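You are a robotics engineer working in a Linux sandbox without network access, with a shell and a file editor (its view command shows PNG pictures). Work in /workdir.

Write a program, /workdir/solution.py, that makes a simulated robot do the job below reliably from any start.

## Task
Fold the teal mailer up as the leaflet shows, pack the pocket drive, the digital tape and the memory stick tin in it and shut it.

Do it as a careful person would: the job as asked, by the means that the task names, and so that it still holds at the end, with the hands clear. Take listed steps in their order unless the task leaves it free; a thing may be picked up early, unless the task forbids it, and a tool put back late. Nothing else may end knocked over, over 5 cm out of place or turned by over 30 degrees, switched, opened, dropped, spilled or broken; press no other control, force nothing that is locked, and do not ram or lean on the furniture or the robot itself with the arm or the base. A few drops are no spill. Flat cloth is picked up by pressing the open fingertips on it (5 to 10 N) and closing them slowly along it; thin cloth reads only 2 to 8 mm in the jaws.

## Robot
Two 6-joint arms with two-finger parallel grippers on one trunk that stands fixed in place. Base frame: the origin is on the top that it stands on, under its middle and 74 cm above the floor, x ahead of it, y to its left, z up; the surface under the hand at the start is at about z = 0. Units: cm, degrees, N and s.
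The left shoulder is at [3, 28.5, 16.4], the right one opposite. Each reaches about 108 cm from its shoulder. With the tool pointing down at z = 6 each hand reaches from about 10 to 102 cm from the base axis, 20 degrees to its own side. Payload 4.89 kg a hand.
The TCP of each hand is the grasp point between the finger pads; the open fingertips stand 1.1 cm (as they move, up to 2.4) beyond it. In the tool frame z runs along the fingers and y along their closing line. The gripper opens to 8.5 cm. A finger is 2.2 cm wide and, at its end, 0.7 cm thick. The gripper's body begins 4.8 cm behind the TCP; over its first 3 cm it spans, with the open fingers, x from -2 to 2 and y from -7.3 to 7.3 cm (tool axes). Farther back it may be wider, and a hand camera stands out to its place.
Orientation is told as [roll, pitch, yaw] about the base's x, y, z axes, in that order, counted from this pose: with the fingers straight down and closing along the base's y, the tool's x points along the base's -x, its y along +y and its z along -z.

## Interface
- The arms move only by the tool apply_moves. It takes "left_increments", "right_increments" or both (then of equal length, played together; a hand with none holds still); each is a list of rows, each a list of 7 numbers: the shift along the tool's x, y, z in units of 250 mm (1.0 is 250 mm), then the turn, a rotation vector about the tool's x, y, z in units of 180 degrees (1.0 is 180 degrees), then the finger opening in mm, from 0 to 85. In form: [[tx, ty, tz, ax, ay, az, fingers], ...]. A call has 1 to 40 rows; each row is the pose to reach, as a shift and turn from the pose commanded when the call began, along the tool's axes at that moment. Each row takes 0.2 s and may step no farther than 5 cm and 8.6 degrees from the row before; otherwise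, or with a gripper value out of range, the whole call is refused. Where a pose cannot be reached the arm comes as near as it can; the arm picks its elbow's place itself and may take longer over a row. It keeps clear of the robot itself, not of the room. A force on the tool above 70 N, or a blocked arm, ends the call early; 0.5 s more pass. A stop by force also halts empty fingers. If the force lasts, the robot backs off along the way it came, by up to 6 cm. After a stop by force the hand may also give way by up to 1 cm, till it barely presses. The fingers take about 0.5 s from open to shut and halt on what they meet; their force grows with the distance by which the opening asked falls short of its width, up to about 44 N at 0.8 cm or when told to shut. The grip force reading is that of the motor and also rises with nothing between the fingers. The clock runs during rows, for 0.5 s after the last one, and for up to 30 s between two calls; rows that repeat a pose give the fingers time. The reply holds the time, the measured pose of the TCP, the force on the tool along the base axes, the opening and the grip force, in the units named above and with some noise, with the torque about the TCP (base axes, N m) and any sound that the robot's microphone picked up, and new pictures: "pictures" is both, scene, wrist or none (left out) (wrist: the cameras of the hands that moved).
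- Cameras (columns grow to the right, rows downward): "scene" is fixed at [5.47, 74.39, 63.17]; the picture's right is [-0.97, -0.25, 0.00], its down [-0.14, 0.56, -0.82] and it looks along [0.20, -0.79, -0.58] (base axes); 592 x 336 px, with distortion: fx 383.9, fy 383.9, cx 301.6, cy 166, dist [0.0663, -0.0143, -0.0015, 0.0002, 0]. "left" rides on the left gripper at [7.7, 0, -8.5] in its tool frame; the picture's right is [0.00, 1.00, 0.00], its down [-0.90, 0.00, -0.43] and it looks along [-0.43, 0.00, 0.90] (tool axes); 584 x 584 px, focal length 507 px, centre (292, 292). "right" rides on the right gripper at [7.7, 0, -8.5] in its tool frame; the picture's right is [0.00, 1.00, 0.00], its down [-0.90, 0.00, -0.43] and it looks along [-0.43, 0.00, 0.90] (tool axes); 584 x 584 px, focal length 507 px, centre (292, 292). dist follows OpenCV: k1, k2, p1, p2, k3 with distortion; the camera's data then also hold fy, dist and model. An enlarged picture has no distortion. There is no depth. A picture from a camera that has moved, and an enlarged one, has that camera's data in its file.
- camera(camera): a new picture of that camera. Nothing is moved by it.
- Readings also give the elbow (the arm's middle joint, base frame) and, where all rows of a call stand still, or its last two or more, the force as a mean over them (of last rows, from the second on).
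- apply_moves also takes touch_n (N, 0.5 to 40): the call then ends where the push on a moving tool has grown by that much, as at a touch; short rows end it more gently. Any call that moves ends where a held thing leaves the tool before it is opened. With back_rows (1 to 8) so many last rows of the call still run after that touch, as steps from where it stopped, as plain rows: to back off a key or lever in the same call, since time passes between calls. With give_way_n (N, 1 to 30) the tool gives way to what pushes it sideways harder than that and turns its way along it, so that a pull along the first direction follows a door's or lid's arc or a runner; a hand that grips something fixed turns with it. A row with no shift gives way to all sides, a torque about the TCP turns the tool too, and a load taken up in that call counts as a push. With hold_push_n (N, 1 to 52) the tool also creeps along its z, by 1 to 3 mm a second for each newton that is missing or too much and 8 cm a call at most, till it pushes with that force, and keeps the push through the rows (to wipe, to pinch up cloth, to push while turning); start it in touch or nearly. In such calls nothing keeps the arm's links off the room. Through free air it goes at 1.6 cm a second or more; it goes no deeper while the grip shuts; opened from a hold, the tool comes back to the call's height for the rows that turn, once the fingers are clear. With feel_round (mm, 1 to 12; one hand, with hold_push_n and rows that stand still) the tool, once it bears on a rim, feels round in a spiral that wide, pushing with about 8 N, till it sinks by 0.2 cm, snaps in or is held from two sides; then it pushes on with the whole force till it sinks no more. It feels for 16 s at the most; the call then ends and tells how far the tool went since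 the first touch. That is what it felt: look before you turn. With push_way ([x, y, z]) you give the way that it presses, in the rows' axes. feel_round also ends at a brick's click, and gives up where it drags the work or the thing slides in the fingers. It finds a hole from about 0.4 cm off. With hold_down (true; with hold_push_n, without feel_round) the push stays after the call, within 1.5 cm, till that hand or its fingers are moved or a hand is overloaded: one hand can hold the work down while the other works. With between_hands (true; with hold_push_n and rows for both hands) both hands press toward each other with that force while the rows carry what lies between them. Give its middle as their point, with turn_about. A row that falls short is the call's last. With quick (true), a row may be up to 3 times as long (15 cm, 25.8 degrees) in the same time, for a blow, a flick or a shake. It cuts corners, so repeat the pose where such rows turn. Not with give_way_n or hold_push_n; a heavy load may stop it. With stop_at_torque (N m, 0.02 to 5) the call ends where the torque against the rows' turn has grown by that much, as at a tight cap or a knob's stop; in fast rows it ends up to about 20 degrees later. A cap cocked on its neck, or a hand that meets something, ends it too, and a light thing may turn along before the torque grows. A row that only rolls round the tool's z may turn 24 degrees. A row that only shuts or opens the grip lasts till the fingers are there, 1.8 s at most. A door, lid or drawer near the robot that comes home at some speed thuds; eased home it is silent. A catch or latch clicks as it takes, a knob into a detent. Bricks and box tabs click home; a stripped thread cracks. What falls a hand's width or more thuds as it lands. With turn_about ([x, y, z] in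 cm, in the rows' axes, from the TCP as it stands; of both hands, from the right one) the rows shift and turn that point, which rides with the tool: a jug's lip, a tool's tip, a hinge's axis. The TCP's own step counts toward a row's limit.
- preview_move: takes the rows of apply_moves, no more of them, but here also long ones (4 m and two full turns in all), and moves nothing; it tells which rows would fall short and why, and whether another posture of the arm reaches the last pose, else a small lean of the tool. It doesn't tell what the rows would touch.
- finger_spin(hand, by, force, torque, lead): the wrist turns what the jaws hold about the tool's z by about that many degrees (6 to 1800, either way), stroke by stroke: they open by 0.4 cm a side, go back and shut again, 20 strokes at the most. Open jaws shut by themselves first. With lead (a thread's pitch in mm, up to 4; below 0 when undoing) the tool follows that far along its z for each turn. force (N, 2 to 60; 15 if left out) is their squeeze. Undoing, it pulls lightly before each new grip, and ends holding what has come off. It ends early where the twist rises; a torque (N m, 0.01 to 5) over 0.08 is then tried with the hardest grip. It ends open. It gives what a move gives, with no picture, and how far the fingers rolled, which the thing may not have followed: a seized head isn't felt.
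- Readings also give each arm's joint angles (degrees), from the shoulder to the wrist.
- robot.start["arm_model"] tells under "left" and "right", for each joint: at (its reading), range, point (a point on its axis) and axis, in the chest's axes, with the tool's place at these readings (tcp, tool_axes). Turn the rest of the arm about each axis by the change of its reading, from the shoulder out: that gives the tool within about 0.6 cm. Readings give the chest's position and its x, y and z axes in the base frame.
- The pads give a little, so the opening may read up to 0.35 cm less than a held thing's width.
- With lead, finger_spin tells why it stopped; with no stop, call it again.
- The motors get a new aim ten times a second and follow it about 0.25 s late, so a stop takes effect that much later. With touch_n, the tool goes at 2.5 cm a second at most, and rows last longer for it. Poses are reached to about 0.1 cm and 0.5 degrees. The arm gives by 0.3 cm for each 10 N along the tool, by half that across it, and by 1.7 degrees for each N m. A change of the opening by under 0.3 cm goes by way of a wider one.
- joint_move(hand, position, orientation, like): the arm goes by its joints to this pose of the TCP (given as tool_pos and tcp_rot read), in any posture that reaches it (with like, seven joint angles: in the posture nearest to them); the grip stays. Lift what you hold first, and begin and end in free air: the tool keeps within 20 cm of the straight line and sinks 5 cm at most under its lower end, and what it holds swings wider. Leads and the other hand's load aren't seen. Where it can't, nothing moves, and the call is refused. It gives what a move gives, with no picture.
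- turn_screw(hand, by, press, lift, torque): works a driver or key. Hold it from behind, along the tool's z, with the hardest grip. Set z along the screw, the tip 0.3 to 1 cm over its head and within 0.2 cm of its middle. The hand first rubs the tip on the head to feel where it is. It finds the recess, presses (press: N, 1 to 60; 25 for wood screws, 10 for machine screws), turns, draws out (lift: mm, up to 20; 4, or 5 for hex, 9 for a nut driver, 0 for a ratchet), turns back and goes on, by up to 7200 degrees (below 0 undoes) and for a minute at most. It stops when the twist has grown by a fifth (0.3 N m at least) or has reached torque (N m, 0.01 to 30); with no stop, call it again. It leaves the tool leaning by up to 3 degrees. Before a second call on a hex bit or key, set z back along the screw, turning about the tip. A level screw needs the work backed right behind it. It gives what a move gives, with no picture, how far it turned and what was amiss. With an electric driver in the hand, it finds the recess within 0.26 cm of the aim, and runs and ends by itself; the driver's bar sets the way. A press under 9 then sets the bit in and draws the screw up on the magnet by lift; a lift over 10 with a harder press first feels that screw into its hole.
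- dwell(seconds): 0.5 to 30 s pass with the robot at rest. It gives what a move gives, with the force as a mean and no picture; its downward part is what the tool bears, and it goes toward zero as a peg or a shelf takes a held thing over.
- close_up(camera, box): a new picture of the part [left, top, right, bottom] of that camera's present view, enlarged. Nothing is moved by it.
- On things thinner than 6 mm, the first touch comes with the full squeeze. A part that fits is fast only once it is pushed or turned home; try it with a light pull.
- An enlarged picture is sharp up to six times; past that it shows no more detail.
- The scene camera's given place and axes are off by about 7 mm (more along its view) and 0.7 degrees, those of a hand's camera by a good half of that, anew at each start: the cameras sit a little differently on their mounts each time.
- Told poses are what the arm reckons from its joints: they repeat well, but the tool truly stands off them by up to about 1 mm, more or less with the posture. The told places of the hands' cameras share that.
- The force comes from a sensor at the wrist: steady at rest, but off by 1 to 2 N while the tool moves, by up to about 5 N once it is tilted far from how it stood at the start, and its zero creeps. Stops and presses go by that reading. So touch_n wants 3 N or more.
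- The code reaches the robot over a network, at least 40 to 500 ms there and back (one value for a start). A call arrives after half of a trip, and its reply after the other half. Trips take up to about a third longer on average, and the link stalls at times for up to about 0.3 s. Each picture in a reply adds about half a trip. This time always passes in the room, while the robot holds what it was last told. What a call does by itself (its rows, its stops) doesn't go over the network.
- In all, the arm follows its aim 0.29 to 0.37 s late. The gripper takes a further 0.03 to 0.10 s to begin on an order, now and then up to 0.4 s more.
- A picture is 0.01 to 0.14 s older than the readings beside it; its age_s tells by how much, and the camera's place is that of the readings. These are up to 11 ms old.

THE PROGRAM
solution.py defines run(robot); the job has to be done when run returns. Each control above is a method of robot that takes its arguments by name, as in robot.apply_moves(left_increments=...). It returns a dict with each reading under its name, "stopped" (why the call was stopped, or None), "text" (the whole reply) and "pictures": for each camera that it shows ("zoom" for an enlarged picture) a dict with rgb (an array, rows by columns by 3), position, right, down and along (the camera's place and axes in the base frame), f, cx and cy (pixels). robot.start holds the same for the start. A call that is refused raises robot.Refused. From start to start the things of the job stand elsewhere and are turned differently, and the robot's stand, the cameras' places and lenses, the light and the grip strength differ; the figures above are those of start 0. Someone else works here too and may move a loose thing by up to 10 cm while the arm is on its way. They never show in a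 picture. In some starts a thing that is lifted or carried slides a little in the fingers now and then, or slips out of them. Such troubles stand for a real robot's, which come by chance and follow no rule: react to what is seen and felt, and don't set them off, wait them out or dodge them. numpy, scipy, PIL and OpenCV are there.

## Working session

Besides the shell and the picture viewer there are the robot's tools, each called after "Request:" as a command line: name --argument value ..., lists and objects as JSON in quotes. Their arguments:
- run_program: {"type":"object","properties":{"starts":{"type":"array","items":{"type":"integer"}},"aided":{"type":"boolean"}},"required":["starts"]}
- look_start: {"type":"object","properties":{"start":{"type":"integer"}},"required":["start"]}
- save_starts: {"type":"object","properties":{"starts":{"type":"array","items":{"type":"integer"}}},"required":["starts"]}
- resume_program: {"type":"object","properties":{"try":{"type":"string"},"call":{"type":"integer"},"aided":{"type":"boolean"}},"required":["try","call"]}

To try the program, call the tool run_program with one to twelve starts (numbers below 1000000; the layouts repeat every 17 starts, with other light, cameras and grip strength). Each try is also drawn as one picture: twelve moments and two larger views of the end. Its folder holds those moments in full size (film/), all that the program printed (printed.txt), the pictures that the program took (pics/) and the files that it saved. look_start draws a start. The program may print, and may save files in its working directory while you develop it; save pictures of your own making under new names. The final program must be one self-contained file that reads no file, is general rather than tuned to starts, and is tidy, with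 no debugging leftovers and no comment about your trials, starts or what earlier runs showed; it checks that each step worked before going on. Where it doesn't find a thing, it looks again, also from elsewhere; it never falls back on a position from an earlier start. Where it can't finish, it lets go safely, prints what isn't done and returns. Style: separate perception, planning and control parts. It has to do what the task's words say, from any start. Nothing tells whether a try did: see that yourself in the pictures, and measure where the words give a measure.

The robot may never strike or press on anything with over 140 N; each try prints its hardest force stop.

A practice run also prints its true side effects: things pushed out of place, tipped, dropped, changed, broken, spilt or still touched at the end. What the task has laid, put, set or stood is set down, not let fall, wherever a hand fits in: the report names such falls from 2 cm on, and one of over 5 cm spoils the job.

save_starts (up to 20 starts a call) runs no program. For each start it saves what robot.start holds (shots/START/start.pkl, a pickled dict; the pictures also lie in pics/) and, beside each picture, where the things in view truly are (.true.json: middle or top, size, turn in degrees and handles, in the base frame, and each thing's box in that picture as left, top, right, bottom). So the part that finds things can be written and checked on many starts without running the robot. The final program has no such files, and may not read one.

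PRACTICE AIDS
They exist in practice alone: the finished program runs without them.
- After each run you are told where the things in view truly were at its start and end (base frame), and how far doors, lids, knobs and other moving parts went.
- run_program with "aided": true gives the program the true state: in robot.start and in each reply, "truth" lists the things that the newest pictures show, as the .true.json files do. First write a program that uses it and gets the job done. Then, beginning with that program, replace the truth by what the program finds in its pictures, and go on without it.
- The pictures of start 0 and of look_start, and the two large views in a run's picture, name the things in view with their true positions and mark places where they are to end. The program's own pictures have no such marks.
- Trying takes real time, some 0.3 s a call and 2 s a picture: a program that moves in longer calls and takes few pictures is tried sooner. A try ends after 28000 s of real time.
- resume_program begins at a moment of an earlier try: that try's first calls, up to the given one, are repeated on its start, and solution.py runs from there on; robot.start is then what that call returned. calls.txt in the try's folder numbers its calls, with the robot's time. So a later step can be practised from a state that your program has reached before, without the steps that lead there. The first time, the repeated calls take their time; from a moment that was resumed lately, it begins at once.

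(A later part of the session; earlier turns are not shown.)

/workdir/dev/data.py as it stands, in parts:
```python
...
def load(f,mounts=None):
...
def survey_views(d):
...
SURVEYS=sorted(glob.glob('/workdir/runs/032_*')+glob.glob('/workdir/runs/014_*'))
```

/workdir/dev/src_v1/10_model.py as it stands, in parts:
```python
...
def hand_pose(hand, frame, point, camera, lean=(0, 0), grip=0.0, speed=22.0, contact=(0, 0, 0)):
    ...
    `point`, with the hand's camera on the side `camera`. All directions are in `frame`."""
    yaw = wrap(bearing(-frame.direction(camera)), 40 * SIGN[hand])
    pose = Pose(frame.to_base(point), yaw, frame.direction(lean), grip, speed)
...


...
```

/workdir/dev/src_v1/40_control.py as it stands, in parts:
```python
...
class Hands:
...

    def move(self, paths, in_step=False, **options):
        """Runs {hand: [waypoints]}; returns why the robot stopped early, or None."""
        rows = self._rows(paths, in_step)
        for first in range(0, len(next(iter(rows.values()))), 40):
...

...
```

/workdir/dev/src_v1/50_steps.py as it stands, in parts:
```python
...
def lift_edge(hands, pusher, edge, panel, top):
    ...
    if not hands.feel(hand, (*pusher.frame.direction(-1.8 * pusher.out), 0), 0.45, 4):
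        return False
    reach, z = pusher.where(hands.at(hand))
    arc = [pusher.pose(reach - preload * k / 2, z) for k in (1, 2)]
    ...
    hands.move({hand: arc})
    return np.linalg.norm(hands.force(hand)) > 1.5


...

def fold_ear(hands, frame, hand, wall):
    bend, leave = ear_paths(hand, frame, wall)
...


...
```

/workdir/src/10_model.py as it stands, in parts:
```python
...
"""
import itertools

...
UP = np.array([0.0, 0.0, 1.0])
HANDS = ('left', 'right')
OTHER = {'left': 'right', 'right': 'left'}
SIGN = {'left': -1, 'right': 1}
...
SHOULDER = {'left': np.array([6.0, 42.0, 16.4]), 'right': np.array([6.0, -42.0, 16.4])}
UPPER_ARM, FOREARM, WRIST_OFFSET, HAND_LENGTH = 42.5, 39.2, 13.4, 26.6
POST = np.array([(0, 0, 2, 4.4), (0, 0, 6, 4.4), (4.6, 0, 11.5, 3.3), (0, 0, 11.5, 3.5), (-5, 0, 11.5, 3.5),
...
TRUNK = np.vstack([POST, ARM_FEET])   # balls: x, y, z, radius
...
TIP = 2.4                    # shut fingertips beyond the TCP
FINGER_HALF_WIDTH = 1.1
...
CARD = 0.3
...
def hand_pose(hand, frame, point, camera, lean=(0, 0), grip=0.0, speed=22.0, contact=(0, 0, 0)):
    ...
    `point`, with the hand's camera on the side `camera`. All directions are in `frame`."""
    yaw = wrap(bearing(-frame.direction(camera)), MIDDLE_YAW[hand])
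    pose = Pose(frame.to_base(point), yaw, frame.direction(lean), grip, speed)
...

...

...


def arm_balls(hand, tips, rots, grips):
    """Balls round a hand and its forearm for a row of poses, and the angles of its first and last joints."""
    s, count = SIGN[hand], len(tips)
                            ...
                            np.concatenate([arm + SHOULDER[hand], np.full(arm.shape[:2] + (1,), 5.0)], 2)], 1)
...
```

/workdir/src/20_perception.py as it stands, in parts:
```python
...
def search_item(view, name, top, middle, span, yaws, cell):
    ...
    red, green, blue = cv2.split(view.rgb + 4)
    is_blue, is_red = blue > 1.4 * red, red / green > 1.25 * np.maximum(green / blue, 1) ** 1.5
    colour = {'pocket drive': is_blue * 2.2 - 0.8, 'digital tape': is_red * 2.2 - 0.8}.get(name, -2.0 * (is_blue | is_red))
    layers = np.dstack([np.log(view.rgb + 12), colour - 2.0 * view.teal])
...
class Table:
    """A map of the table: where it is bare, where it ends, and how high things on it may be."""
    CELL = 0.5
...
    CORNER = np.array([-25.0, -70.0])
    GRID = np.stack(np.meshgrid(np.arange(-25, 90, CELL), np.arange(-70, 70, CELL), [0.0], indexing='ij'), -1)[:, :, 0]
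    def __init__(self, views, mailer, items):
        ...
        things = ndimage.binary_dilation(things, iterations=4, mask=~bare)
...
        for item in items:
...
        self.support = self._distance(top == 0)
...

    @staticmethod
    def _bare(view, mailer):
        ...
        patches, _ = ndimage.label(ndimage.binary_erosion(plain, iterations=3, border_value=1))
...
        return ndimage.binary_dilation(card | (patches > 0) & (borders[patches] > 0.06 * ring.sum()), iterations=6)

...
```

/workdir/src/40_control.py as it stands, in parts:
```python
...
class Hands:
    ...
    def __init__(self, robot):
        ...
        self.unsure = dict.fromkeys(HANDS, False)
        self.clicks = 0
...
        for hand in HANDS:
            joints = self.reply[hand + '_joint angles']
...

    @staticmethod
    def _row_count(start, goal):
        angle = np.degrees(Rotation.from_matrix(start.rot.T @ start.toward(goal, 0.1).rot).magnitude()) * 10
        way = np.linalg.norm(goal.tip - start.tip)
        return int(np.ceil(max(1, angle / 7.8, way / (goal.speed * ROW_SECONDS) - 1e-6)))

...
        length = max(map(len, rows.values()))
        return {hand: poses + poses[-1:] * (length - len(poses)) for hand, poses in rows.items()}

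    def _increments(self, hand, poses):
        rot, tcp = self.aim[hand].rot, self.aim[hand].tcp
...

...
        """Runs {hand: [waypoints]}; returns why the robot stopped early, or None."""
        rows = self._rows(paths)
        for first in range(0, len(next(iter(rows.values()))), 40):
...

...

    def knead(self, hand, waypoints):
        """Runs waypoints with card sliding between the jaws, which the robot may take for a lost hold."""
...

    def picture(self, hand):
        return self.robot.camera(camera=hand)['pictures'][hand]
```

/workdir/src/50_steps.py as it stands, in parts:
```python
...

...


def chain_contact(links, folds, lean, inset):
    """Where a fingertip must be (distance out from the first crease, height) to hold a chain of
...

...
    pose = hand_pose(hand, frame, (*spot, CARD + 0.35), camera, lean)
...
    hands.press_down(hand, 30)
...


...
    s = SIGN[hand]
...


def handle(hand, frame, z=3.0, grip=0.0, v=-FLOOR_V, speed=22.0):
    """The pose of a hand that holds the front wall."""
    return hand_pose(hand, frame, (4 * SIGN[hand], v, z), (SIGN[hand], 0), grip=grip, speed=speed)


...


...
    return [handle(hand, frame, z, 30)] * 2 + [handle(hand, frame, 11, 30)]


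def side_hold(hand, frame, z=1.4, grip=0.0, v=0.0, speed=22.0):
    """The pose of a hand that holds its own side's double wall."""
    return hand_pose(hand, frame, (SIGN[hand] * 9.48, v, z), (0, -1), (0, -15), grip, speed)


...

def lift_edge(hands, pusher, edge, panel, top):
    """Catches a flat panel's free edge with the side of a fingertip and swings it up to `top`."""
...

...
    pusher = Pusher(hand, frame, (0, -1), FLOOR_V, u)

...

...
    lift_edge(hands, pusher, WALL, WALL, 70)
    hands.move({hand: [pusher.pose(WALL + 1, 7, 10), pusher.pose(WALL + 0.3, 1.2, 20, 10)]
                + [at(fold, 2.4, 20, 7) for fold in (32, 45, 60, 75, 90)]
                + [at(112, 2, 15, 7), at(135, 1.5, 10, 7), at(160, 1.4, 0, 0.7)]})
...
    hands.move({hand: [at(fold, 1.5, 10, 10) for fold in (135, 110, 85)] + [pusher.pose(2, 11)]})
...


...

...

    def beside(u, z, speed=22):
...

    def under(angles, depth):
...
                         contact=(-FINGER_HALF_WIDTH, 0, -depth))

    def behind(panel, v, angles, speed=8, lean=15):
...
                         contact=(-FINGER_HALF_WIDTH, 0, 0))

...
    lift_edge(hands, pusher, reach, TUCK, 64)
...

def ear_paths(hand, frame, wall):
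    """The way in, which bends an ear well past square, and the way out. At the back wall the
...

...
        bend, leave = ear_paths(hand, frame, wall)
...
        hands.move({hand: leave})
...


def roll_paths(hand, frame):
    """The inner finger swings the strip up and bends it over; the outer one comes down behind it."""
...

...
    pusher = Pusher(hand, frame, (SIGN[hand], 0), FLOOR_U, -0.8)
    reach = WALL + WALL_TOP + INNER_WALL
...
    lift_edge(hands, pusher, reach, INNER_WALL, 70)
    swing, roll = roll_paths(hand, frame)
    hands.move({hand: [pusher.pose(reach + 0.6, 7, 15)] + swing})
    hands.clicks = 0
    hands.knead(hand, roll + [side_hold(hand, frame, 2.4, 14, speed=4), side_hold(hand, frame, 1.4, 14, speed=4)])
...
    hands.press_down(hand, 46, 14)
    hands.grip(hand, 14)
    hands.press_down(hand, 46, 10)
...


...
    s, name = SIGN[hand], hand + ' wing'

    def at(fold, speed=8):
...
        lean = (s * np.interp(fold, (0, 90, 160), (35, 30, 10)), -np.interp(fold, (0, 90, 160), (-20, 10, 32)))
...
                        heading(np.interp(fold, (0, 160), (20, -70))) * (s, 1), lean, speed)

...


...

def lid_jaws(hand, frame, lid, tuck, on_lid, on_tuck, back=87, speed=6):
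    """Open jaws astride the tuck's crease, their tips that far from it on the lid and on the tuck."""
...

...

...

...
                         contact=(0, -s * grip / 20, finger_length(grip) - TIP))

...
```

View /workdir/tmp/v.png

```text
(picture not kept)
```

```bash
cd /workdir
python - <<'EOF'
s=open('src/20_perception.py').read()
s=s.replace("(red > 1.8 * green) & (green < 1.45 * blue)","red / green > 1.25 * np.maximum(green / blue, 1) ** 1.5")
s=s.replace("is_blue * 1.5 - 0.8, 'digital tape': is_red * 1.5 - 0.8","is_blue * 2.2 - 0.8, 'digital tape': is_red * 2.2 - 0.8")
s=s.replace("np.isin(patches, patches[ring & (patches > 0)]), iterations=6)","(patches > 0) & (borders[patches] > 0.06 * ring.sum()), iterations=6)")
s=s.replace("        return ndimage.binary_dilation(card |","        borders = np.bincount(patches[ring], minlength=patches.max() + 1)\n        return ndimage.binary_dilation(card |")
a=s.index("        self.heights = things"); b=s.index("    @staticmethod\n    def _bare")
s=s[:a]+'''        things = things[tuple(ndimage.distance_transform_edt(top == 0, return_indices=True)[1])]
        heights = things * np.maximum(1.7 * self._distance(~things), 8)
        for item in items:
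            heights[things & np.all(np.abs(item.from_base(self.GRID)[..., :2]) < (8, 11), axis=2)] = 2.5
        self.room = self._distance(things)
        self.support = self._distance(top == 0)
        self.room_below = {upper: self._distance(heights > lower) for lower, upper in zip(self.LEVELS, self.LEVELS[1:])}

'''+s[b:]
s=s.replace("    CELL = 0.5\n","    CELL = 0.5\n    LEVELS = (0, 2.5, 8, 12, 17, 22, 27)\n")
open('src/20_perception.py','w').write(s)
s=open('src/10_model.py').read()
s=s.replace('''    roll = np.degrees(np.arctan2(np.sum(rots[:, :, 1] * ahead, 1), -np.sum(rots[:, :, 0] * ahead, 1)))
    return balls, roll''','''    roll = np.arctan2(np.sum(rots[:, :, 1] * ahead, 1), -np.sum(rots[:, :, 0] * ahead, 1))
    return balls, np.degrees(swing), np.degrees(roll)''').replace("and the angle of its last joint","and the angles of its first and last joints")
s=s.replace("def arm_balls(","WRIST_BALL = 13\n\n\ndef arm_balls(")
open('src/10_model.py','w').write(s)

s=open('src/40_control.py').read()
s=s.replace('''        self.clicks = 0
        for hand''','''        self.clicks = 0
        self.ceiling = 44.0
        self.before_touch = lambda hand: None
        for hand''')
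a=s.index("    def _rows("); b=s.index("    def _increments")
s=s[:a]+'''    def _rows(self, paths):
        rows = {hand: [] for hand in paths}
        for hand, path in paths.items():
            for start, goal in zip([self.aim[hand]] + path, path):
                count = self._row_count(start, goal)
                rows[hand] += [start.toward(goal, (k + 1) / count) for k in range(count)]
        length = max(map(len, rows.values()))
        return {hand: poses + poses[-1:] * (length - len(poses)) for hand, poses in rows.items()}

'''+s[b:]
s=s.replace("def move(self, paths, in_step=False, **options):","def move(self, paths, **options):").replace("self._rows(paths, in_step)","self._rows(paths)")
s=s.replace('''    def knead(''','''    def travel(self, paths):
        """Like move, but goes to each first waypoint over the top of everything."""
        over = lambda pose: pose.but(z=max(pose.tip[2], self.ceiling))
        return self.move({hand: [over(self.aim[hand]), over(path[0])] + path for hand, path in paths.items()})

    def knead(''')
s=s.replace('''    def picture(''','''    @staticmethod
    def expect(condition, trouble):
        if not condition:
            raise Failure(trouble)

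    def picture(''')
open('src/40_control.py','w').write(s)
EOF
cat > src/30_planning.py <<'EOF'
# ======================================================================================
# Planning
# ======================================================================================

ENOUGH_ROOM, AMPLE_ROOM = 0.2, 2.5
NOMINAL = Frame(0, 0, -90)


class Rehearsal:
    """Stands in for the hands, and only notes the poses that a step takes them through."""

    def __init__(self, step, *variant):
        self.aim, self.moments, self.clicks = {}, [], 0
        step(self, NOMINAL, *variant)

    def move(self, paths, **_):
        marks = lambda pose: np.array([pose.tip, pose.tip + pose.rot @ (8, 0, -HAND_LENGTH)])
        for hand, path in paths.items():
            for pose in path:
                self.aim[hand], other = pose, self.aim.get(OTHER[hand])
                if not any(h == hand and o is other and np.abs(marks(p) - marks(pose)).max() < 1.2 for h, p, o in self.moments):
                    self.moments.append((hand, pose, other))

    def knead(self, hand, waypoints):
        self.move({hand: waypoints})

    def at(self, hand):
        return self.aim[hand]

    def ignore(self, *_):
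        return 1

    travel = move
    before_touch = expect = feel = force = grip = press_down = wait = width = ignore


def carried(points, places):
    """Points given about the nominal frame, for the mailer at each of the places (x, y, yaw)."""
    turned = np.exp(1j * np.radians(places[:, 2:] - NOMINAL.yaw)) * (points[:, 0] + 1j * points[:, 1])
    return np.stack(np.broadcast_arrays(turned.real + places[:, :1], turned.imag + places[:, 1:2], points[:, 2]), -1)


def gap(first, second):
    """The least distance between two sets of balls, for each row of sets."""
    a, b = first[..., :3], second[..., :3]
    squares = np.sum(a * a, -1)[..., None] + np.sum(b * b, -1)[..., None, :] - 2 * a @ np.swapaxes(b, -1, -2)
    return (np.sqrt(np.abs(squares)) - first[..., 3:] - second[..., None, :, 3]).min((-1, -2), initial=99)


def as_balls(points):
    return np.concatenate([points, np.zeros(points.shape[:-1] + (1,))], -1)


def card_points(folds):
    return Mailer(NOMINAL, folds).place(RIM_PANEL, RIM_POINT)[::3]


def carried_arm(hand, pose, places):
    rots = Rotation.from_rotvec(np.radians(places[:, 2:] - NOMINAL.yaw) * UP).as_matrix() @ pose.rot
    return arm_balls(hand, carried(pose.tip[None], places)[:, 0], rots, np.full(len(places), pose.grip))


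def hand_room(table, places, hand, pose, other=None, card=np.zeros((0, 3))):
    """How much room an arm has to spare, to its own limits and to all that is about it."""
    balls, swing, roll = carried_arm(hand, pose, places)
    yaw = wrap(pose.yaw + places[:, 2] - NOMINAL.yaw, MIDDLE_YAW[hand])
    wrist = balls[:, WRIST_BALL, :3] - SHOULDER[hand]
    reach, lower = np.linalg.norm(wrist, axis=1), balls[:, :WRIST_BALL + 2]
    rooms = [reach - 28.5, 80 - reach, np.linalg.norm(wrist[:, :2], axis=1) - 19,
             (168 - np.abs(wrap(roll, swing - yaw))) / 4, (175 - np.abs(yaw - MIDDLE_YAW[hand])) / 4,
             gap(lower, ARM_FEET), gap(balls, POST), gap(balls[:, WRIST_BALL + 1:], as_balls(carried(card, places)))]
    for height, room in table.room_below.items():
        away = np.hypot(np.maximum(table.read(room, lower), 0), np.maximum(lower[..., 2] - height, 0))
        rooms.append((away - lower[..., 3]).min(1))
    if pose.tip[2] < 1:
        rooms.append(table.read(table.support, balls[:, 0]) - 2)
    if other:
        rooms.append(gap(balls, carried_arm(OTHER[hand], other, places)[0]))
    return np.min(rooms, 0)


def card_room(table, places, before, after):
    """How much room the card has while it goes from one set of folds to another.
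    What stays flat slides under the post's foot."""
    start, end = card_points(before), card_points(after)
    moving = np.linalg.norm(end - start, axis=1) > 0.5
    points = carried(np.vstack([start, end[moving]]), places)
    raised = np.r_[moving | (start[:, 2] > 1), moving[moving]]
    return np.min([table.read(table.room, points).min(1) - 0.5, table.read(table.support, places) - 9,
                   gap(as_balls(points), ARM_FEET[ARM_FEET[:, 2] == 0]), gap(as_balls(points[:, raised]), POST[:4])], 0)


def step_room(table, places, rehearsal, before, after):
    """The least room that the card and the arms have through a whole step, for each place."""
    room, card = card_room(table, places, before, after), card_points(before)
    card = card[card[:, 2] > 15][::2]
    for first in range(7):
        for moment in rehearsal.moments[first::7]:
            alive = np.flatnonzero(room > 0)
            if len(alive):
                room[alive] = np.minimum(room[alive], hand_room(table, places[alive], *moment, card))
    return room


class Roadmap:
    """The cheapest ways to slide the mailer from where it is to each place of a grid."""
    STRIDE = np.array([1.5, 1.5, 6.0])
    TICKS = (np.arange(10, 52, 1.5), np.arange(-27, 28, 1.5), np.arange(0, 360, 6.0))
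    PLACES = np.stack(np.meshgrid(*TICKS, indexing='ij'), -1).reshape(-1, 3)

    def __init__(self, frame, tolls):
        self.start = np.array([*frame.xy, frame.yaw])
        numbers = np.arange(len(self.PLACES)).reshape([len(ticks) for ticks in self.TICKS])
        steps = [step for step in itertools.product((-1, 0, 1), repeat=3) if step > (0, 0, 0)]
        tails = np.tile(numbers[1:-1, 1:-1].ravel(), len(steps))
        heads = np.concatenate([np.roll(numbers, step, (0, 1, 2))[1:-1, 1:-1].ravel() for step in steps])
        lengths = np.repeat(np.linalg.norm(np.array(steps) * (1.5, 1.5, 2), axis=1), len(tails) // len(steps))
        graph = sparse.csr_matrix((lengths * (tolls[tails] + tolls[heads]) / 2, (tails, heads)), shape=(numbers.size,) * 2)
        origin = np.argmin(np.abs(wrap(self.PLACES - self.start) / self.STRIDE).sum(1))
        self.costs, self.parents = csgraph.dijkstra(graph, False, origin, return_predecessors=True)

    def route(self, goal):
        numbers = [goal]
        while self.parents[numbers[0]] >= 0:
            numbers.insert(0, self.parents[numbers[0]])
        places = np.vstack([self.start, self.PLACES[numbers]])
        places[:, 2] = np.degrees(np.unwrap(np.radians(places[:, 2])))
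        return [Frame(*place) for place in (*ndimage.gaussian_filter1d(places, 1.0, axis=0, mode='nearest'), places[-1])]


def plan_step(table, mailer, step, variants, after):
    """Either (variant, None, None), to do the step where the mailer lies, or (variant, hand, route)
    to bring it to a better place first; the hand is None while there is no wall to hold."""
    before, places = mailer.folds, Roadmap.PLACES
    rehearsals = [Rehearsal(step, *variant) for variant in variants]
    here = np.array([[*mailer.frame.xy, mailer.frame.yaw]])
    rooms = [step_room(table, here, rehearsal, before, after)[0] for rehearsal in rehearsals]
    if max(rooms) > ENOUGH_ROOM:
        return variants[np.argmax(rooms)], None, None
    sliding = card_room(table, places, before, before)
    goals = np.flatnonzero(sliding > 0)
    rooms = np.array([step_room(table, places[goals], rehearsal, before, after) for rehearsal in rehearsals])
    penalties = np.where(rooms.max(0) > ENOUGH_ROOM, 12 * np.maximum(AMPLE_ROOM - rooms.max(0), 0) ** 2, np.inf)
    options = []
    for hand in HANDS if before.get('front', 0) > 60 else [None]:
        tolls = 1 + 3 * np.maximum(AMPLE_ROOM - sliding, 0) ** 2
        if hand:
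            tolls += 30 * np.maximum(1 - hand_room(table, places, hand, handle(hand, NOMINAL)), 0) ** 2
        roadmap = Roadmap(mailer.frame, tolls)
        totals = roadmap.costs[goals] + penalties
        if np.isfinite(totals).any():
            best = np.argmin(totals)
            options.append((totals[best], variants[np.argmax(rooms[:, best])], hand, roadmap.route(goals[best])))
    if not options:
        raise Failure('there is no room on the table for it')
    return min(options, key=lambda option: option[0])[1:]


EOF
python - <<'EOF'
s=open('/workdir/src/10_model.py').read()
s=s.replace("TIP = 2.4 ","MIDDLE_YAW = {'left': -40, 'right': 40}\nTIP = 2.4 ").replace("40 * SIGN[hand])","MIDDLE_YAW[hand])")
open('/workdir/src/10_model.py','w').write(s)
s=open('/workdir/src/50_steps.py').read()
def between(a,b): return s[s.index(a):s.index(b)]
head=s[:s.index("def press_on(")]
lift=between("def lift_edge(","def raise_front_wall(")
lift=lift.replace("        return False\n","        return\n").replace("    return np.linalg.norm(hands.force(hand)) > 1.5\n","")
ears=between("def ear_paths(","def fold_ear(")
roll=between("def roll_paths(","def roll_side(")
jaws=s[s.index("def lid_jaws("):]
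new=head+'''def press_on(hands, hand, frame, spot, camera, lean=(0, 0), entry=(0, 0)):
    """Sets a shut fingertip on the card and holds it down. Returns the hand's way out."""
    pose = hand_pose(hand, frame, (*spot, CARD + 0.35), camera, lean)
    way = [pose.but((*frame.direction(entry), 0), z=10), pose.but(z=9)]
    hands.travel({hand: way})
    hands.before_touch(hand)
    hands.move({hand: [pose.but(z=2, speed=14), pose.but(speed=7)]})
    hands.press_down(hand, 30)
    return way[::-1]


def press_on_floor(hands, hand, frame):
    s = SIGN[hand]
    return press_on(hands, hand, frame, (6.5 * s, -0.7), (s, 0), entry=(9 * s, -1.5))


def handle(hand, frame, z=3.0, grip=0.0, v=-FLOOR_V, speed=22.0):
    """The pose of a hand that holds the front wall."""
    return hand_pose(hand, frame, (4 * SIGN[hand], v, z), (SIGN[hand], 0), grip=grip, speed=speed)


def take_handle(hands, hand, frame, z):
    hands.travel({hand: [handle(hand, frame, 9, 46, -6.7)]})
    hands.before_touch(hand)
    hands.move({hand: [handle(hand, frame, 5, 46, -6.7, 12), handle(hand, frame, z, 46, speed=8)] + [handle(hand, frame, z)] * 4})
    hands.expect(0.08 < hands.width(hand) < 0.8, 'the front wall is not between the fingers')


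def leave_handle(hand, frame, z):
    return [handle(hand, frame, z, 30)] * 2 + [handle(hand, frame, 11, 30)]


def side_hold(hand, frame, z=1.4, grip=0.0, v=0.0, speed=22.0):
    """The pose of a hand that holds its own side's double wall."""
    return hand_pose(hand, frame, (SIGN[hand] * 9.48, v, z), (0, -1), (0, -15), grip, speed)


def hold_side(hands, hand, frame):
    """Takes the hand's own double wall lightly between the fingers. Returns the way out."""
    over = side_hold(hand, frame, 9.5, 28, -4.7)
    way = [over.but(frame.rot @ (6 * SIGN[hand], -1, 1)), over]
    hands.travel({hand: way})
    hands.before_touch(hand)
    hands.move({hand: [side_hold(hand, frame, 4, 28, -3.2, 10)] + [side_hold(hand, frame, 4, 7, -3.2)] * 3})
    hands.expect(0.8 < hands.width(hand) < 1.6, 'the side wall is not between the fingers')
    return [side_hold(hand, frame, 4, 28, -3.2)] * 2 + way[::-1]


'''+lift+'''def raise_front_wall(hands, frame, hand, u, holder_camera):
    """Card springs back, so each wall is bent far past square and held there for a while."""
    pusher = Pusher(hand, frame, (0, -1), FLOOR_V, u)

    def at(fold, inset, lean, speed):
        return pusher.pose(*chain_contact([WALL], [fold], 20, inset), lean, speed)

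    way_out = press_on(hands, OTHER[hand], frame, (u, 9), (holder_camera, 0.3))
    hands.travel({hand: [pusher.pose(WALL + 0.8, 10), pusher.pose(WALL + 0.8, 5)]})
    lift_edge(hands, pusher, WALL, WALL, 70)
    hands.move({hand: [pusher.pose(WALL + 1, 7, 10), pusher.pose(WALL + 0.3, 1.2, 20, 10)]
                + [at(fold, 2.4, 20, 7) for fold in (32, 45, 60, 75, 90)]
                + [at(112, 2, 15, 7), at(135, 1.5, 10, 7), at(160, 1.4, 0, 0.7)]})
    hands.wait(SETTING_TIME)
    hands.move({hand: [at(fold, 1.5, 10, 10) for fold in (135, 110, 85)] + [pusher.pose(2, 11)]})
    hands.move({OTHER[hand]: way_out})


def raise_back_wall(hands, frame, hand):
    """The other hand lifts the tuck's edge, so that this one gets under the lid from the side."""
    s, other, reach = SIGN[hand], OTHER[hand], WALL + LID + TUCK
    pusher = Pusher(other, frame, (0, 1), FLOOR_V, 2.5 * s, camera=-1)

    def folds(angles):
        return dict(zip(('back', 'lid', 'tuck'), angles))

    def beside(u, z, speed=22):
        return hand_pose(hand, frame, (s * u, 29, z), (s, 0), (35 * s, 0), speed=speed, contact=(FINGER_HALF_WIDTH, 0, 0))

    def under(angles, depth):
        return hand_pose(hand, frame, on_panel('tuck', 8.25 * s, 29.2, folds(angles)), (s, 0), (35 * s, 0), speed=6,
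                         contact=(-FINGER_HALF_WIDTH, 0, -depth))

    def behind(panel, v, angles, speed=8, lean=15):
        return hand_pose(hand, frame, on_panel(panel, 3 * s, v, folds(angles)), (0, 1), (0, lean), speed=speed,
                         contact=(-FINGER_HALF_WIDTH, 0, 0))

    take_handle(hands, hand, frame, 1.2)
    hands.move({hand: [handle(hand, frame, 0.95)]})
    hands.travel({other: [pusher.pose(reach + 0.8, 6)]})
    lift_edge(hands, pusher, reach, TUCK, 64)
    hands.move({other: [pusher.pose(reach + 0.3, 7), pusher.pose(reach - 2, 12)]})
    way_out = press_on(hands, other, frame, (-18.5 * s, 2), (-s, 0), (-15 * s, 0))
    hands.move({hand: leave_handle(hand, frame, 1.2) + [beside(12, 10), beside(12, 2), beside(12, 0.2, 8)]})
    hands.move({hand: [beside(11.5, 0.15, 3), beside(8.8, 0.15, 3)]})
    hands.move({hand: [under((6, 6, 32), 3)] + [under((back, 13, 36), 3.5) for back in (15, 28, 40)]})
    hands.move({hand: [behind('tuck', 27, (62, 13, 33)), behind('lid', 24, (80, 12, 30)), behind('lid', 20, (95, 10, 30)),
                       behind('lid', 15, (108, 5, 30)), behind('back', 11.6, (120,))]})
    hands.move({hand: [behind('back', 11.7, (135,), lean=10), behind('back', 11.8, (160,), 0.7, 5)]})
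    hands.wait(SETTING_TIME)
    hands.move({hand: [behind('back', 11.6, (back,), 10) for back in (135, 115, 95, 75)] + [behind('lid', 20, (75,), 20)]})
    hands.move({other: way_out})


'''+ears+'''def fold_ears(hands, frame, hand):
    way_out = press_on_floor(hands, OTHER[hand], frame)
    for wall, go in (('back', hands.travel), ('front', hands.move)):
        bend, leave = ear_paths(hand, frame, wall)
        go({hand: bend})
        hands.wait(SETTING_TIME)
        hands.move({hand: leave})
    hands.move({OTHER[hand]: way_out})


'''+roll+'''def roll_side(hands, frame, hand, hold):
    """Stands the outer wall up, rolls the inner one over the ears and presses its tabs home."""
    pusher = Pusher(hand, frame, (SIGN[hand], 0), FLOOR_U, -0.8)
    reach = WALL + WALL_TOP + INNER_WALL
    way_out = hold(hands, OTHER[hand], frame)
    hands.travel({hand: [pusher.pose(reach + 0.8, 6)]})
    lift_edge(hands, pusher, reach, INNER_WALL, 70)
    swing, roll = roll_paths(hand, frame)
    hands.move({hand: [pusher.pose(reach + 0.6, 7, 15)] + swing})
    hands.clicks = 0
    hands.knead(hand, roll + [side_hold(hand, frame, 2.4, 14, speed=4), side_hold(hand, frame, 1.4, 14, speed=4)])
    hands.expect(hands.grip(hand, 7) > 0.8, 'the side wall is not between the fingers')
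    hands.move({hand: [side_hold(hand, frame, 0.1, 7, speed=1)]})
    hands.press_down(hand, 46, 14)
    hands.grip(hand, 14)
    hands.press_down(hand, 46, 10)
    hands.move({hand: [side_hold(hand, frame, 1.6, 14, speed=4), side_hold(hand, frame, 9.5, 28, -2.5, 12),
                       side_hold(hand, frame, 11, 28, -5).but(frame.rot @ (6 * SIGN[hand], 0, 0))]})
    hands.move({OTHER[hand]: way_out})
    hands.expect(hands.clicks, 'its tabs did not click home')


def fold_wing(hands, frame, hand):
    s, name = SIGN[hand], hand + ' wing'

    def at(fold, speed=8):
        folds = {'back': 85, 'lid': -np.interp(fold, (90, 150), (0, 8)), name: fold}
        lean = (s * np.interp(fold, (0, 90, 160), (35, 30, 10)), -np.interp(fold, (0, 90, 160), (-20, 10, 32)))
        return touching(hand, frame, name, (s * (WING_U + 5.0), FLOOR_V + WALL + 5.3), folds,
                        heading(np.interp(fold, (0, 160), (20, -70))) * (s, 1), lean, speed)

    way_out = hold_side(hands, OTHER[hand], frame)
    hands.travel({hand: [at(-20).but(frame.rot @ (s * 6, 0, 0))]})
    hands.move({hand: [at(fold) for fold in (-20, 0, 20, 40, 60, 80, 100, 120, 140, 150, 158)]})
    hands.wait(SETTING_TIME)
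    hands.move({hand: [at(fold, 10) for fold in (140, 120, 100, 80, 60)] + [at(60).but(frame.rot @ (s * 6, -4, 0))]})
    hands.move({OTHER[hand]: way_out})


def crease_tuck(hands, frame, hand):
    """Bends the tuck only briefly: its spring against the front wall is to keep the lid shut."""

    def edge(tuck, lid, above=0.0, speed=4):
        point = on_panel('tuck', 0, FLOOR_V + WALL + LID + TUCK, {'back': 85.7, 'lid': lid, 'tuck': tuck})
        return hand_pose(hand, frame, point + (0, np.interp(tuck, (60, 95), (0, 0.3)), above), (0, -1), (0, -12), speed=speed)

    way_out = hold_side(hands, OTHER[hand], frame)
    hands.travel({hand: [edge(29.4, -4.7, 4, 22), edge(29.4, -4.7, 0.3, 8)]})
    hands.move({hand: [edge(*angles) for angles in ((40, -4.7), (50, -4), (62, -3), (75, -2), (88, -1), (100, 0), (108, 0))]})
    hands.move({hand: [edge(tuck, 0, 0.5, 8) for tuck in (90, 70, 50)] + [edge(50, 0, 4, 10)]})
    hands.move({OTHER[hand]: way_out})


'''+jaws.rstrip()+'''


def shut_lid(hands, frame, hand):
    """Holds the tuck bent until it is well behind the front wall; the other hand backs the box."""
    s, other = SIGN[hand], OTHER[hand]
    backing = touching(other, frame, 'back', (0, FLOOR_V + 1.5), {'back': 85}, (-0.7 * s, 0.7), (-22 * s, 38))
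    way_in = [backing.but(frame.rot @ (-13 * s, 3, 3)), backing.but(frame.rot @ (0, 2, 0))]

    def jaws(*shape):
        return lid_jaws(hand, frame, *shape)

    def on_top(lid, lean, grip, speed=4):
        point = on_panel('lid', 0, FLOOR_V + WALL + LID - 4, {'back': 87, 'lid': lid})
        return hand_pose(hand, frame, point, (s, 0), (0, lean), grip, speed,
                         contact=(0, -s * grip / 20, finger_length(grip) - TIP))

    hands.travel({other: way_in[:1]})
    hands.before_touch(other)
    hands.move({other: [way_in[1], backing.but(speed=4)]})
    hands.travel({hand: [jaws(-8, 40, 1, 6).but(z=28), jaws(-10, 45, 1, 6).but((0, 0, 1.5))]})
    hands.move({hand: [jaws(-5, 54, 1, 5.2), jaws(-3, 65, 1.3, 5), jaws(0, 75, 1.5, 4.8)]})
    hands.knead(hand, [jaws(2, 90, 2, 4.5), jaws(5, 108, 2.5, 4.5), jaws(20, 108, 3, 4.5), jaws(40, 108, 3.5, 4.5),
                       jaws(56, 108, 4, 4.2), jaws(67, 108, 4, 3.7), jaws(76, 100, 4, 3), on_top(77, -18, 55), on_top(78, -5, 62)])
    hands.move({hand: [on_top(85, 8, 66), on_top(90, 12, 66), on_top(94, 12, 66, 1)]})
    hands.wait(SETTING_TIME)
    hands.move({hand: [on_top(88, 12, 66, 2), on_top(60, 12, 66, 10)], other: way_in[::-1]})


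'''
new=new.replace("def chain_contact(","SETTING_TIME = 3.6           # seconds for which a crease is held, so that it takes a set\n\n\ndef chain_contact(")
open('/workdir/src/50_steps.py','w').write(new)
EOF
cat > src/60_job.py <<'EOF'
# ======================================================================================
# The job
# ======================================================================================

Stage = collections.namedtuple('Stage', 'name step variants folds')
EITHER_HAND = [('left',), ('right',)]

TRAY_STAGES = [
    Stage('front wall', raise_front_wall, list(itertools.product(HANDS, (-6, -3, 3, 6), (-1, 1))), {'front': 87}),
    Stage('back wall', raise_back_wall, EITHER_HAND, {'back': 86, 'lid': 0, 'tuck': 28}),
    *[Stage(hand + ' ears', fold_ears, [(hand,)], {hand + ' front ear': 82, hand + ' back ear': 82}) for hand in HANDS],
    *[Stage(hand + ' side wall', roll_side, [(hand, hold)], {hand + ' outer': 90, hand + ' top': 90, hand + ' inner': 90})
      for hand, hold in (('right', press_on_floor), ('left', hold_side))],
]
LID_STAGES = [
    *[Stage(hand + ' wing', fold_wing, [(hand,)], {hand + ' wing': 94}) for hand in HANDS],
    Stage('tuck flap', crease_tuck, EITHER_HAND, {'tuck': 54}),
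    Stage('lid', shut_lid, EITHER_HAND, {'lid': 93, 'tuck': 86}),
]


EOF
cat > dev/plan_test.py <<'EOF'
import sys; sys.path.insert(0,'dev')
from data import *
import os
def table_of(d):
    vs,mounts=survey_views(d); m,xy,yaw=pickle.load(open(d+'/cal.pkl','rb'))
    for h in HANDS: mounts[h][:]=m[h]
    M=Mailer(Frame(*xy,yaw),{}); its=[Frame(*vs[-1].truth[n]['centre'][:2],vs[-1].truth[n]['yaw']+90) for n in ITEMS]
    return Table(vs,M,its),M,its
if __name__=='__main__':
  for d in [d for d in SURVEYS if not sys.argv[1:] or d.split('start')[-1] in sys.argv[1:]]:
    tb,M,its=table_of(d); print(d[-11:],M.frame.xy,round(M.frame.yaw))
    for st in TRAY_STAGES+LID_STAGES:
        t=time.time(); after={**M.folds,**st.folds}
        try:
            var,hand,route=plan_step(tb,M,st.step,st.variants,after)
            F=route[-1] if route else M.frame
            r=step_room(tb,np.array([[*F.xy,F.yaw]]),Rehearsal(st.step,*var),M.folds,after)[0]
            txt=f"{[v for v in var if not callable(v)]} room {r:.1f}"
            if route:
                P=np.array([[*f.xy,f.yaw] for f in route]); txt+=f" by {hand} to {F.xy} {wrap(F.yaw):.0f} n={len(route)} card {card_room(tb,P,M.folds,M.folds).min():.1f}"+(f" hand {hand_room(tb,P,hand,handle(hand,NOMINAL)).min():.1f}" if hand else '')
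        except Failure as e: txt=str(e); F=M.frame
        print('  ',st.name,txt,f'{time.time()-t:.0f}s'); M=Mailer(F,after)
EOF
python dev/plan_test.py 7 13
```

```text
Traceback (most recent call last):
  File "/workdir/dev/plan_test.py", line 2, in <module>
    from data import *
  File "/workdir/dev/data.py", line 4, in <module>
    for f in sorted(glob.glob('/workdir/src/*.py')): exec(compile(open(f).read(),f,'exec'),G)
                                                     ~~~~^^^^^^^^^^^^^^^^^^^^^^^^^^^^^^^^^^^^
  File "/workdir/src/60_job.py", line 5, in <module>
    Stage = collections.namedtuple('Stage', 'name step variants folds')
            ^^^^^^^^^^^
NameError: name 'collections' is not defined. Did you forget to import 'collections'?
```

```bash
cd /workdir; sed -i 's/^import itertools/import collections\nimport itertools/' src/10_model.py; python dev/plan_test.py 7 13
```

```text
/014_start7 [ 19.59 -12.71] -78
   front wall ['right', -3, -1] room 1.0 0s
   back wall ['left'] room 2.4 by left to [ 19. -21.] -54 n=9 card 1.0 hand 1.5 10s
   left ears ['left'] room 2.2 by left to [ 29.5 -19.5] -72 n=10 card 2.7 hand 8.3 13s
   right ears ['right'] room 1.2 by left to [ 16.  -13.5] -6 n=15 card 2.1 hand 6.3 12s
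   right side wall ['right'] room 1.9 by left to [25.  -7.5] -42 n=11 card 2.2 hand 3.4 12s
   left side wall ['left'] room 2.3 by left to [ 37. -18.] -66 n=11 card 2.5 hand 3.4 16s
   left wing ['left'] room 2.5 0s
   right wing ['right'] room 0.8 0s
   tuck flap ['right'] room 2.5 0s
   lid ['right'] room 2.5 by left to [ 31. -12.] -66 n=7 card 5.0 hand 10.9 25s
032_start13 [17.7   6.22] 133
   front wall ['left', -6, -1] room 1.1 0s
   back wall there is no room on the table for it 13s
   left ears ['left'] room 2.2 by right to [29.5  6. ] -174 n=12 card 2.6 hand 9.4 15s
   right ears ['right'] room 1.8 by left to [31.  10.5] -90 n=17 card 2.7 hand 5.6 13s
   right side wall ['right'] room 1.1 0s
   left side wall ['left'] room 2.6 by left to [23.5 -4.5] -108 n=13 card 2.7 hand 4.4 14s
   left wing ['left'] room 3.9 0s
   right wing ['right'] room 3.3 by left to [26.5  0. ] -84 n=7 card 3.0 hand 3.5 17s
   tuck flap ['left'] room 2.5 0s
   lid ['right'] room 2.7 0s
```

```bash
cd /workdir; cat > dev/why.py <<'EOF'
import sys; sys.path.insert(0,'dev')
from plan_test import *
import inspect,re
src=open('src/30_planning.py').read(); a=src.index('def hand_room('); b=src.index('def card_room(')
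g=dict(G); exec(src[a:b].replace('return np.min(rooms, 0)','return np.array(rooms)[:,0]'),g)
def why(tb,name,place,variants=None):
    folds={}
    for st in TRAY_STAGES+LID_STAGES:
        after={**folds,**st.folds}
        if st.name==name: break
        folds=after
    P=np.array([place],float); card=card_points(folds); card=card[card[:,2]>15][::2]
    for var in variants or st.variants:
        R=Rehearsal(st.step,*var); w={}
        for h,p,o in R.moments:
            r=g['hand_room'](tb,P,h,p,o,card)
            names=['wrist','far','axis','j6','wrap','feet','post','card']+[f'thing{k}' for k in tb.room_below]+(['support'] if p.tip[2]<1 else [])+(['other'] if o else [])
            for n,x in zip(names,r):
                if x<w.get(n,(3,))[0]: w[n]=(round(x,1),h[0],NOMINAL.from_base(p.tip).round())
        print(name,place,[v for v in var if not callable(v)],len(R.moments),'cardroom %.1f'%card_room(tb,P,folds,after)[0],'; '.join(f'{n} {x[0]} {x[1]}{x[2]}' for n,x in sorted(w.items(),key=lambda t:t[1][0])[:4]))
if __name__=='__main__':
    tb,M,its=table_of('/workdir/runs/014_start7')
    why(tb,'back wall',(16.5,-11,-82))
    for n in ('left ears','right ears','right side wall','left side wall'): why(tb,n,(37,-8,-90))
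    for n in ('left wing','right wing','tuck flap','lid'): why(tb,n,(30,-6,-90))
    tb,M,its=table_of('/workdir/runs/032_start13')
    for p in ((18,10,-105),(20,8,-110),(20,10,-135),(22,10,180)): why(tb,'back wall',p)
EOF
python dev/why.py
```

```text
back wall (16.5, -11, -82) ['left'] 34 cardroom 2.6 wrist -8.7 r[18.  2.  1.]; axis -1.8 r[18.  2.  9.]; post -1.3 l[-4. -6.  1.]; thing8 0.2 r[-2. 34.  0.]
back wall (16.5, -11, -82) ['right'] 34 cardroom 2.6 thing8 -1.4 r[ 8. 29.  1.]; wrist 0.5 r[ 4. -6.  1.]; thing2.5 0.7 l[ 3. 34.  0.]; thing12 1.1 l[ 3. 34.  0.]
left ears (37, -8, -90) ['left'] 31 cardroom 3.3 thing8 -2.0 l[-13.  12.   3.]; thing2.5 1.3 l[-13.  12.   3.]
right ears (37, -8, -90) ['right'] 31 cardroom 3.3 thing8 -1.5 r[18. 12.  4.]; wrist -0.4 r[16.  2.  3.]; thing2.5 1.8 r[13. 12.  3.]; thing22 1.8 r[18. 12.  4.]
right side wall (37, -8, -90) ['right'] 32 cardroom 3.3 other 1.9 r[ 8. -1.  4.]
left side wall (37, -8, -90) ['left'] 32 cardroom 3.3 thing8 -1.7 l[-27.  -1.   2.]; thing12 2.2 l[-27.  -1.   2.]; thing2.5 2.9 l[-27.  -1.   2.]
left wing (30, -6, -90) ['left'] 19 cardroom 12.3 wrist 2.2 r[15. -6. 10.]
right wing (30, -6, -90) ['right'] 19 cardroom 14.0 wrist 2.0 r[18. -0. 13.]
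tuck flap (30, -6, -90) ['left'] 13 cardroom 14.0 wrist 2.2 r[15. -6. 10.]; other 2.5 l[ 0.  1. 19.]
tuck flap (30, -6, -90) ['right'] 13 cardroom 14.0 other 2.5 r[ 0.  1. 19.]
lid (30, -6, -90) ['left'] 21 cardroom 14.0 thing8 -1.5 r[13. 10.  5.]; thing2.5 0.7 r[0. 9. 2.]; other 0.8 l[ 0.  6. 20.]; thing17 1.0 r[0. 9. 2.]
lid (30, -6, -90) ['right'] 21 cardroom 14.0 thing8 -1.2 l[-13.  10.   5.]; thing2.5 0.4 l[0. 9. 2.]; thing17 0.6 l[0. 9. 2.]; thing22 2.0 l[0. 9. 2.]
back wall (18, 10, -105) ['left'] 34 cardroom 3.0 support -5.5 l[-11.  29.   1.]; j6 0.7 l[-3. 13. 19.]; wrist 1.2 r[18.  2.  1.]
back wall (18, 10, -105) ['right'] 34 cardroom 3.0 wrist -4.4 l[-18.   2.   1.]; post -1.1 r[ 4. -6.  1.]; thing2.5 0.6 r[11. 29.  1.]; support 2.2 l[-18.   2.   1.]
back wall (20, 8, -110) ['left'] 34 cardroom 0.6 support -3.8 l[-11.  29.   1.]; wrist -0.2 r[18.  2.  1.]; j6 0.2 l[-3. 13. 19.]; thing2.5 3.0 r[-2. 34.  0.]
back wall (20, 8, -110) ['right'] 34 cardroom 0.6 thing2.5 -1.3 r[11. 29.  1.]; post 0.1 r[ 4. -6.  1.]; wrist 0.1 l[-18.   2.   1.]; support 1.5 l[-18.   2.   1.]
back wall (20, 10, -135) ['left'] 34 cardroom -1.0 post -2.2 r[18.  2.  2.]; j6 -2.0 l[-3. 13. 19.]; thing2.5 -1.3 r[-2. 34.  0.]; wrap 0.0 l[-3. 13. 19.]
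back wall (20, 10, -135) ['right'] 34 cardroom -1.0 wrist -7.1 r[11. 29.  1.]; thing2.5 -1.3 l[ 3. 34.  0.]; support -0.9 l[-18.   2.   1.]; post 0.8 r[ 4. -6.  1.]
back wall (22, 10, 180) ['left'] 34 cardroom 1.0 post -5.7 r[18.  2.  1.]; thing2.5 -0.8 l[-11.  29.   1.]; wrist -0.4 r[-2. 34.  0.]; other 2.5 r[18.  2.  9.]
back wall (22, 10, 180) ['right'] 34 cardroom 1.0 other -9.5 l[ 2. 31. 12.]; wrist -3.6 r[ 8. 29.  1.]
```

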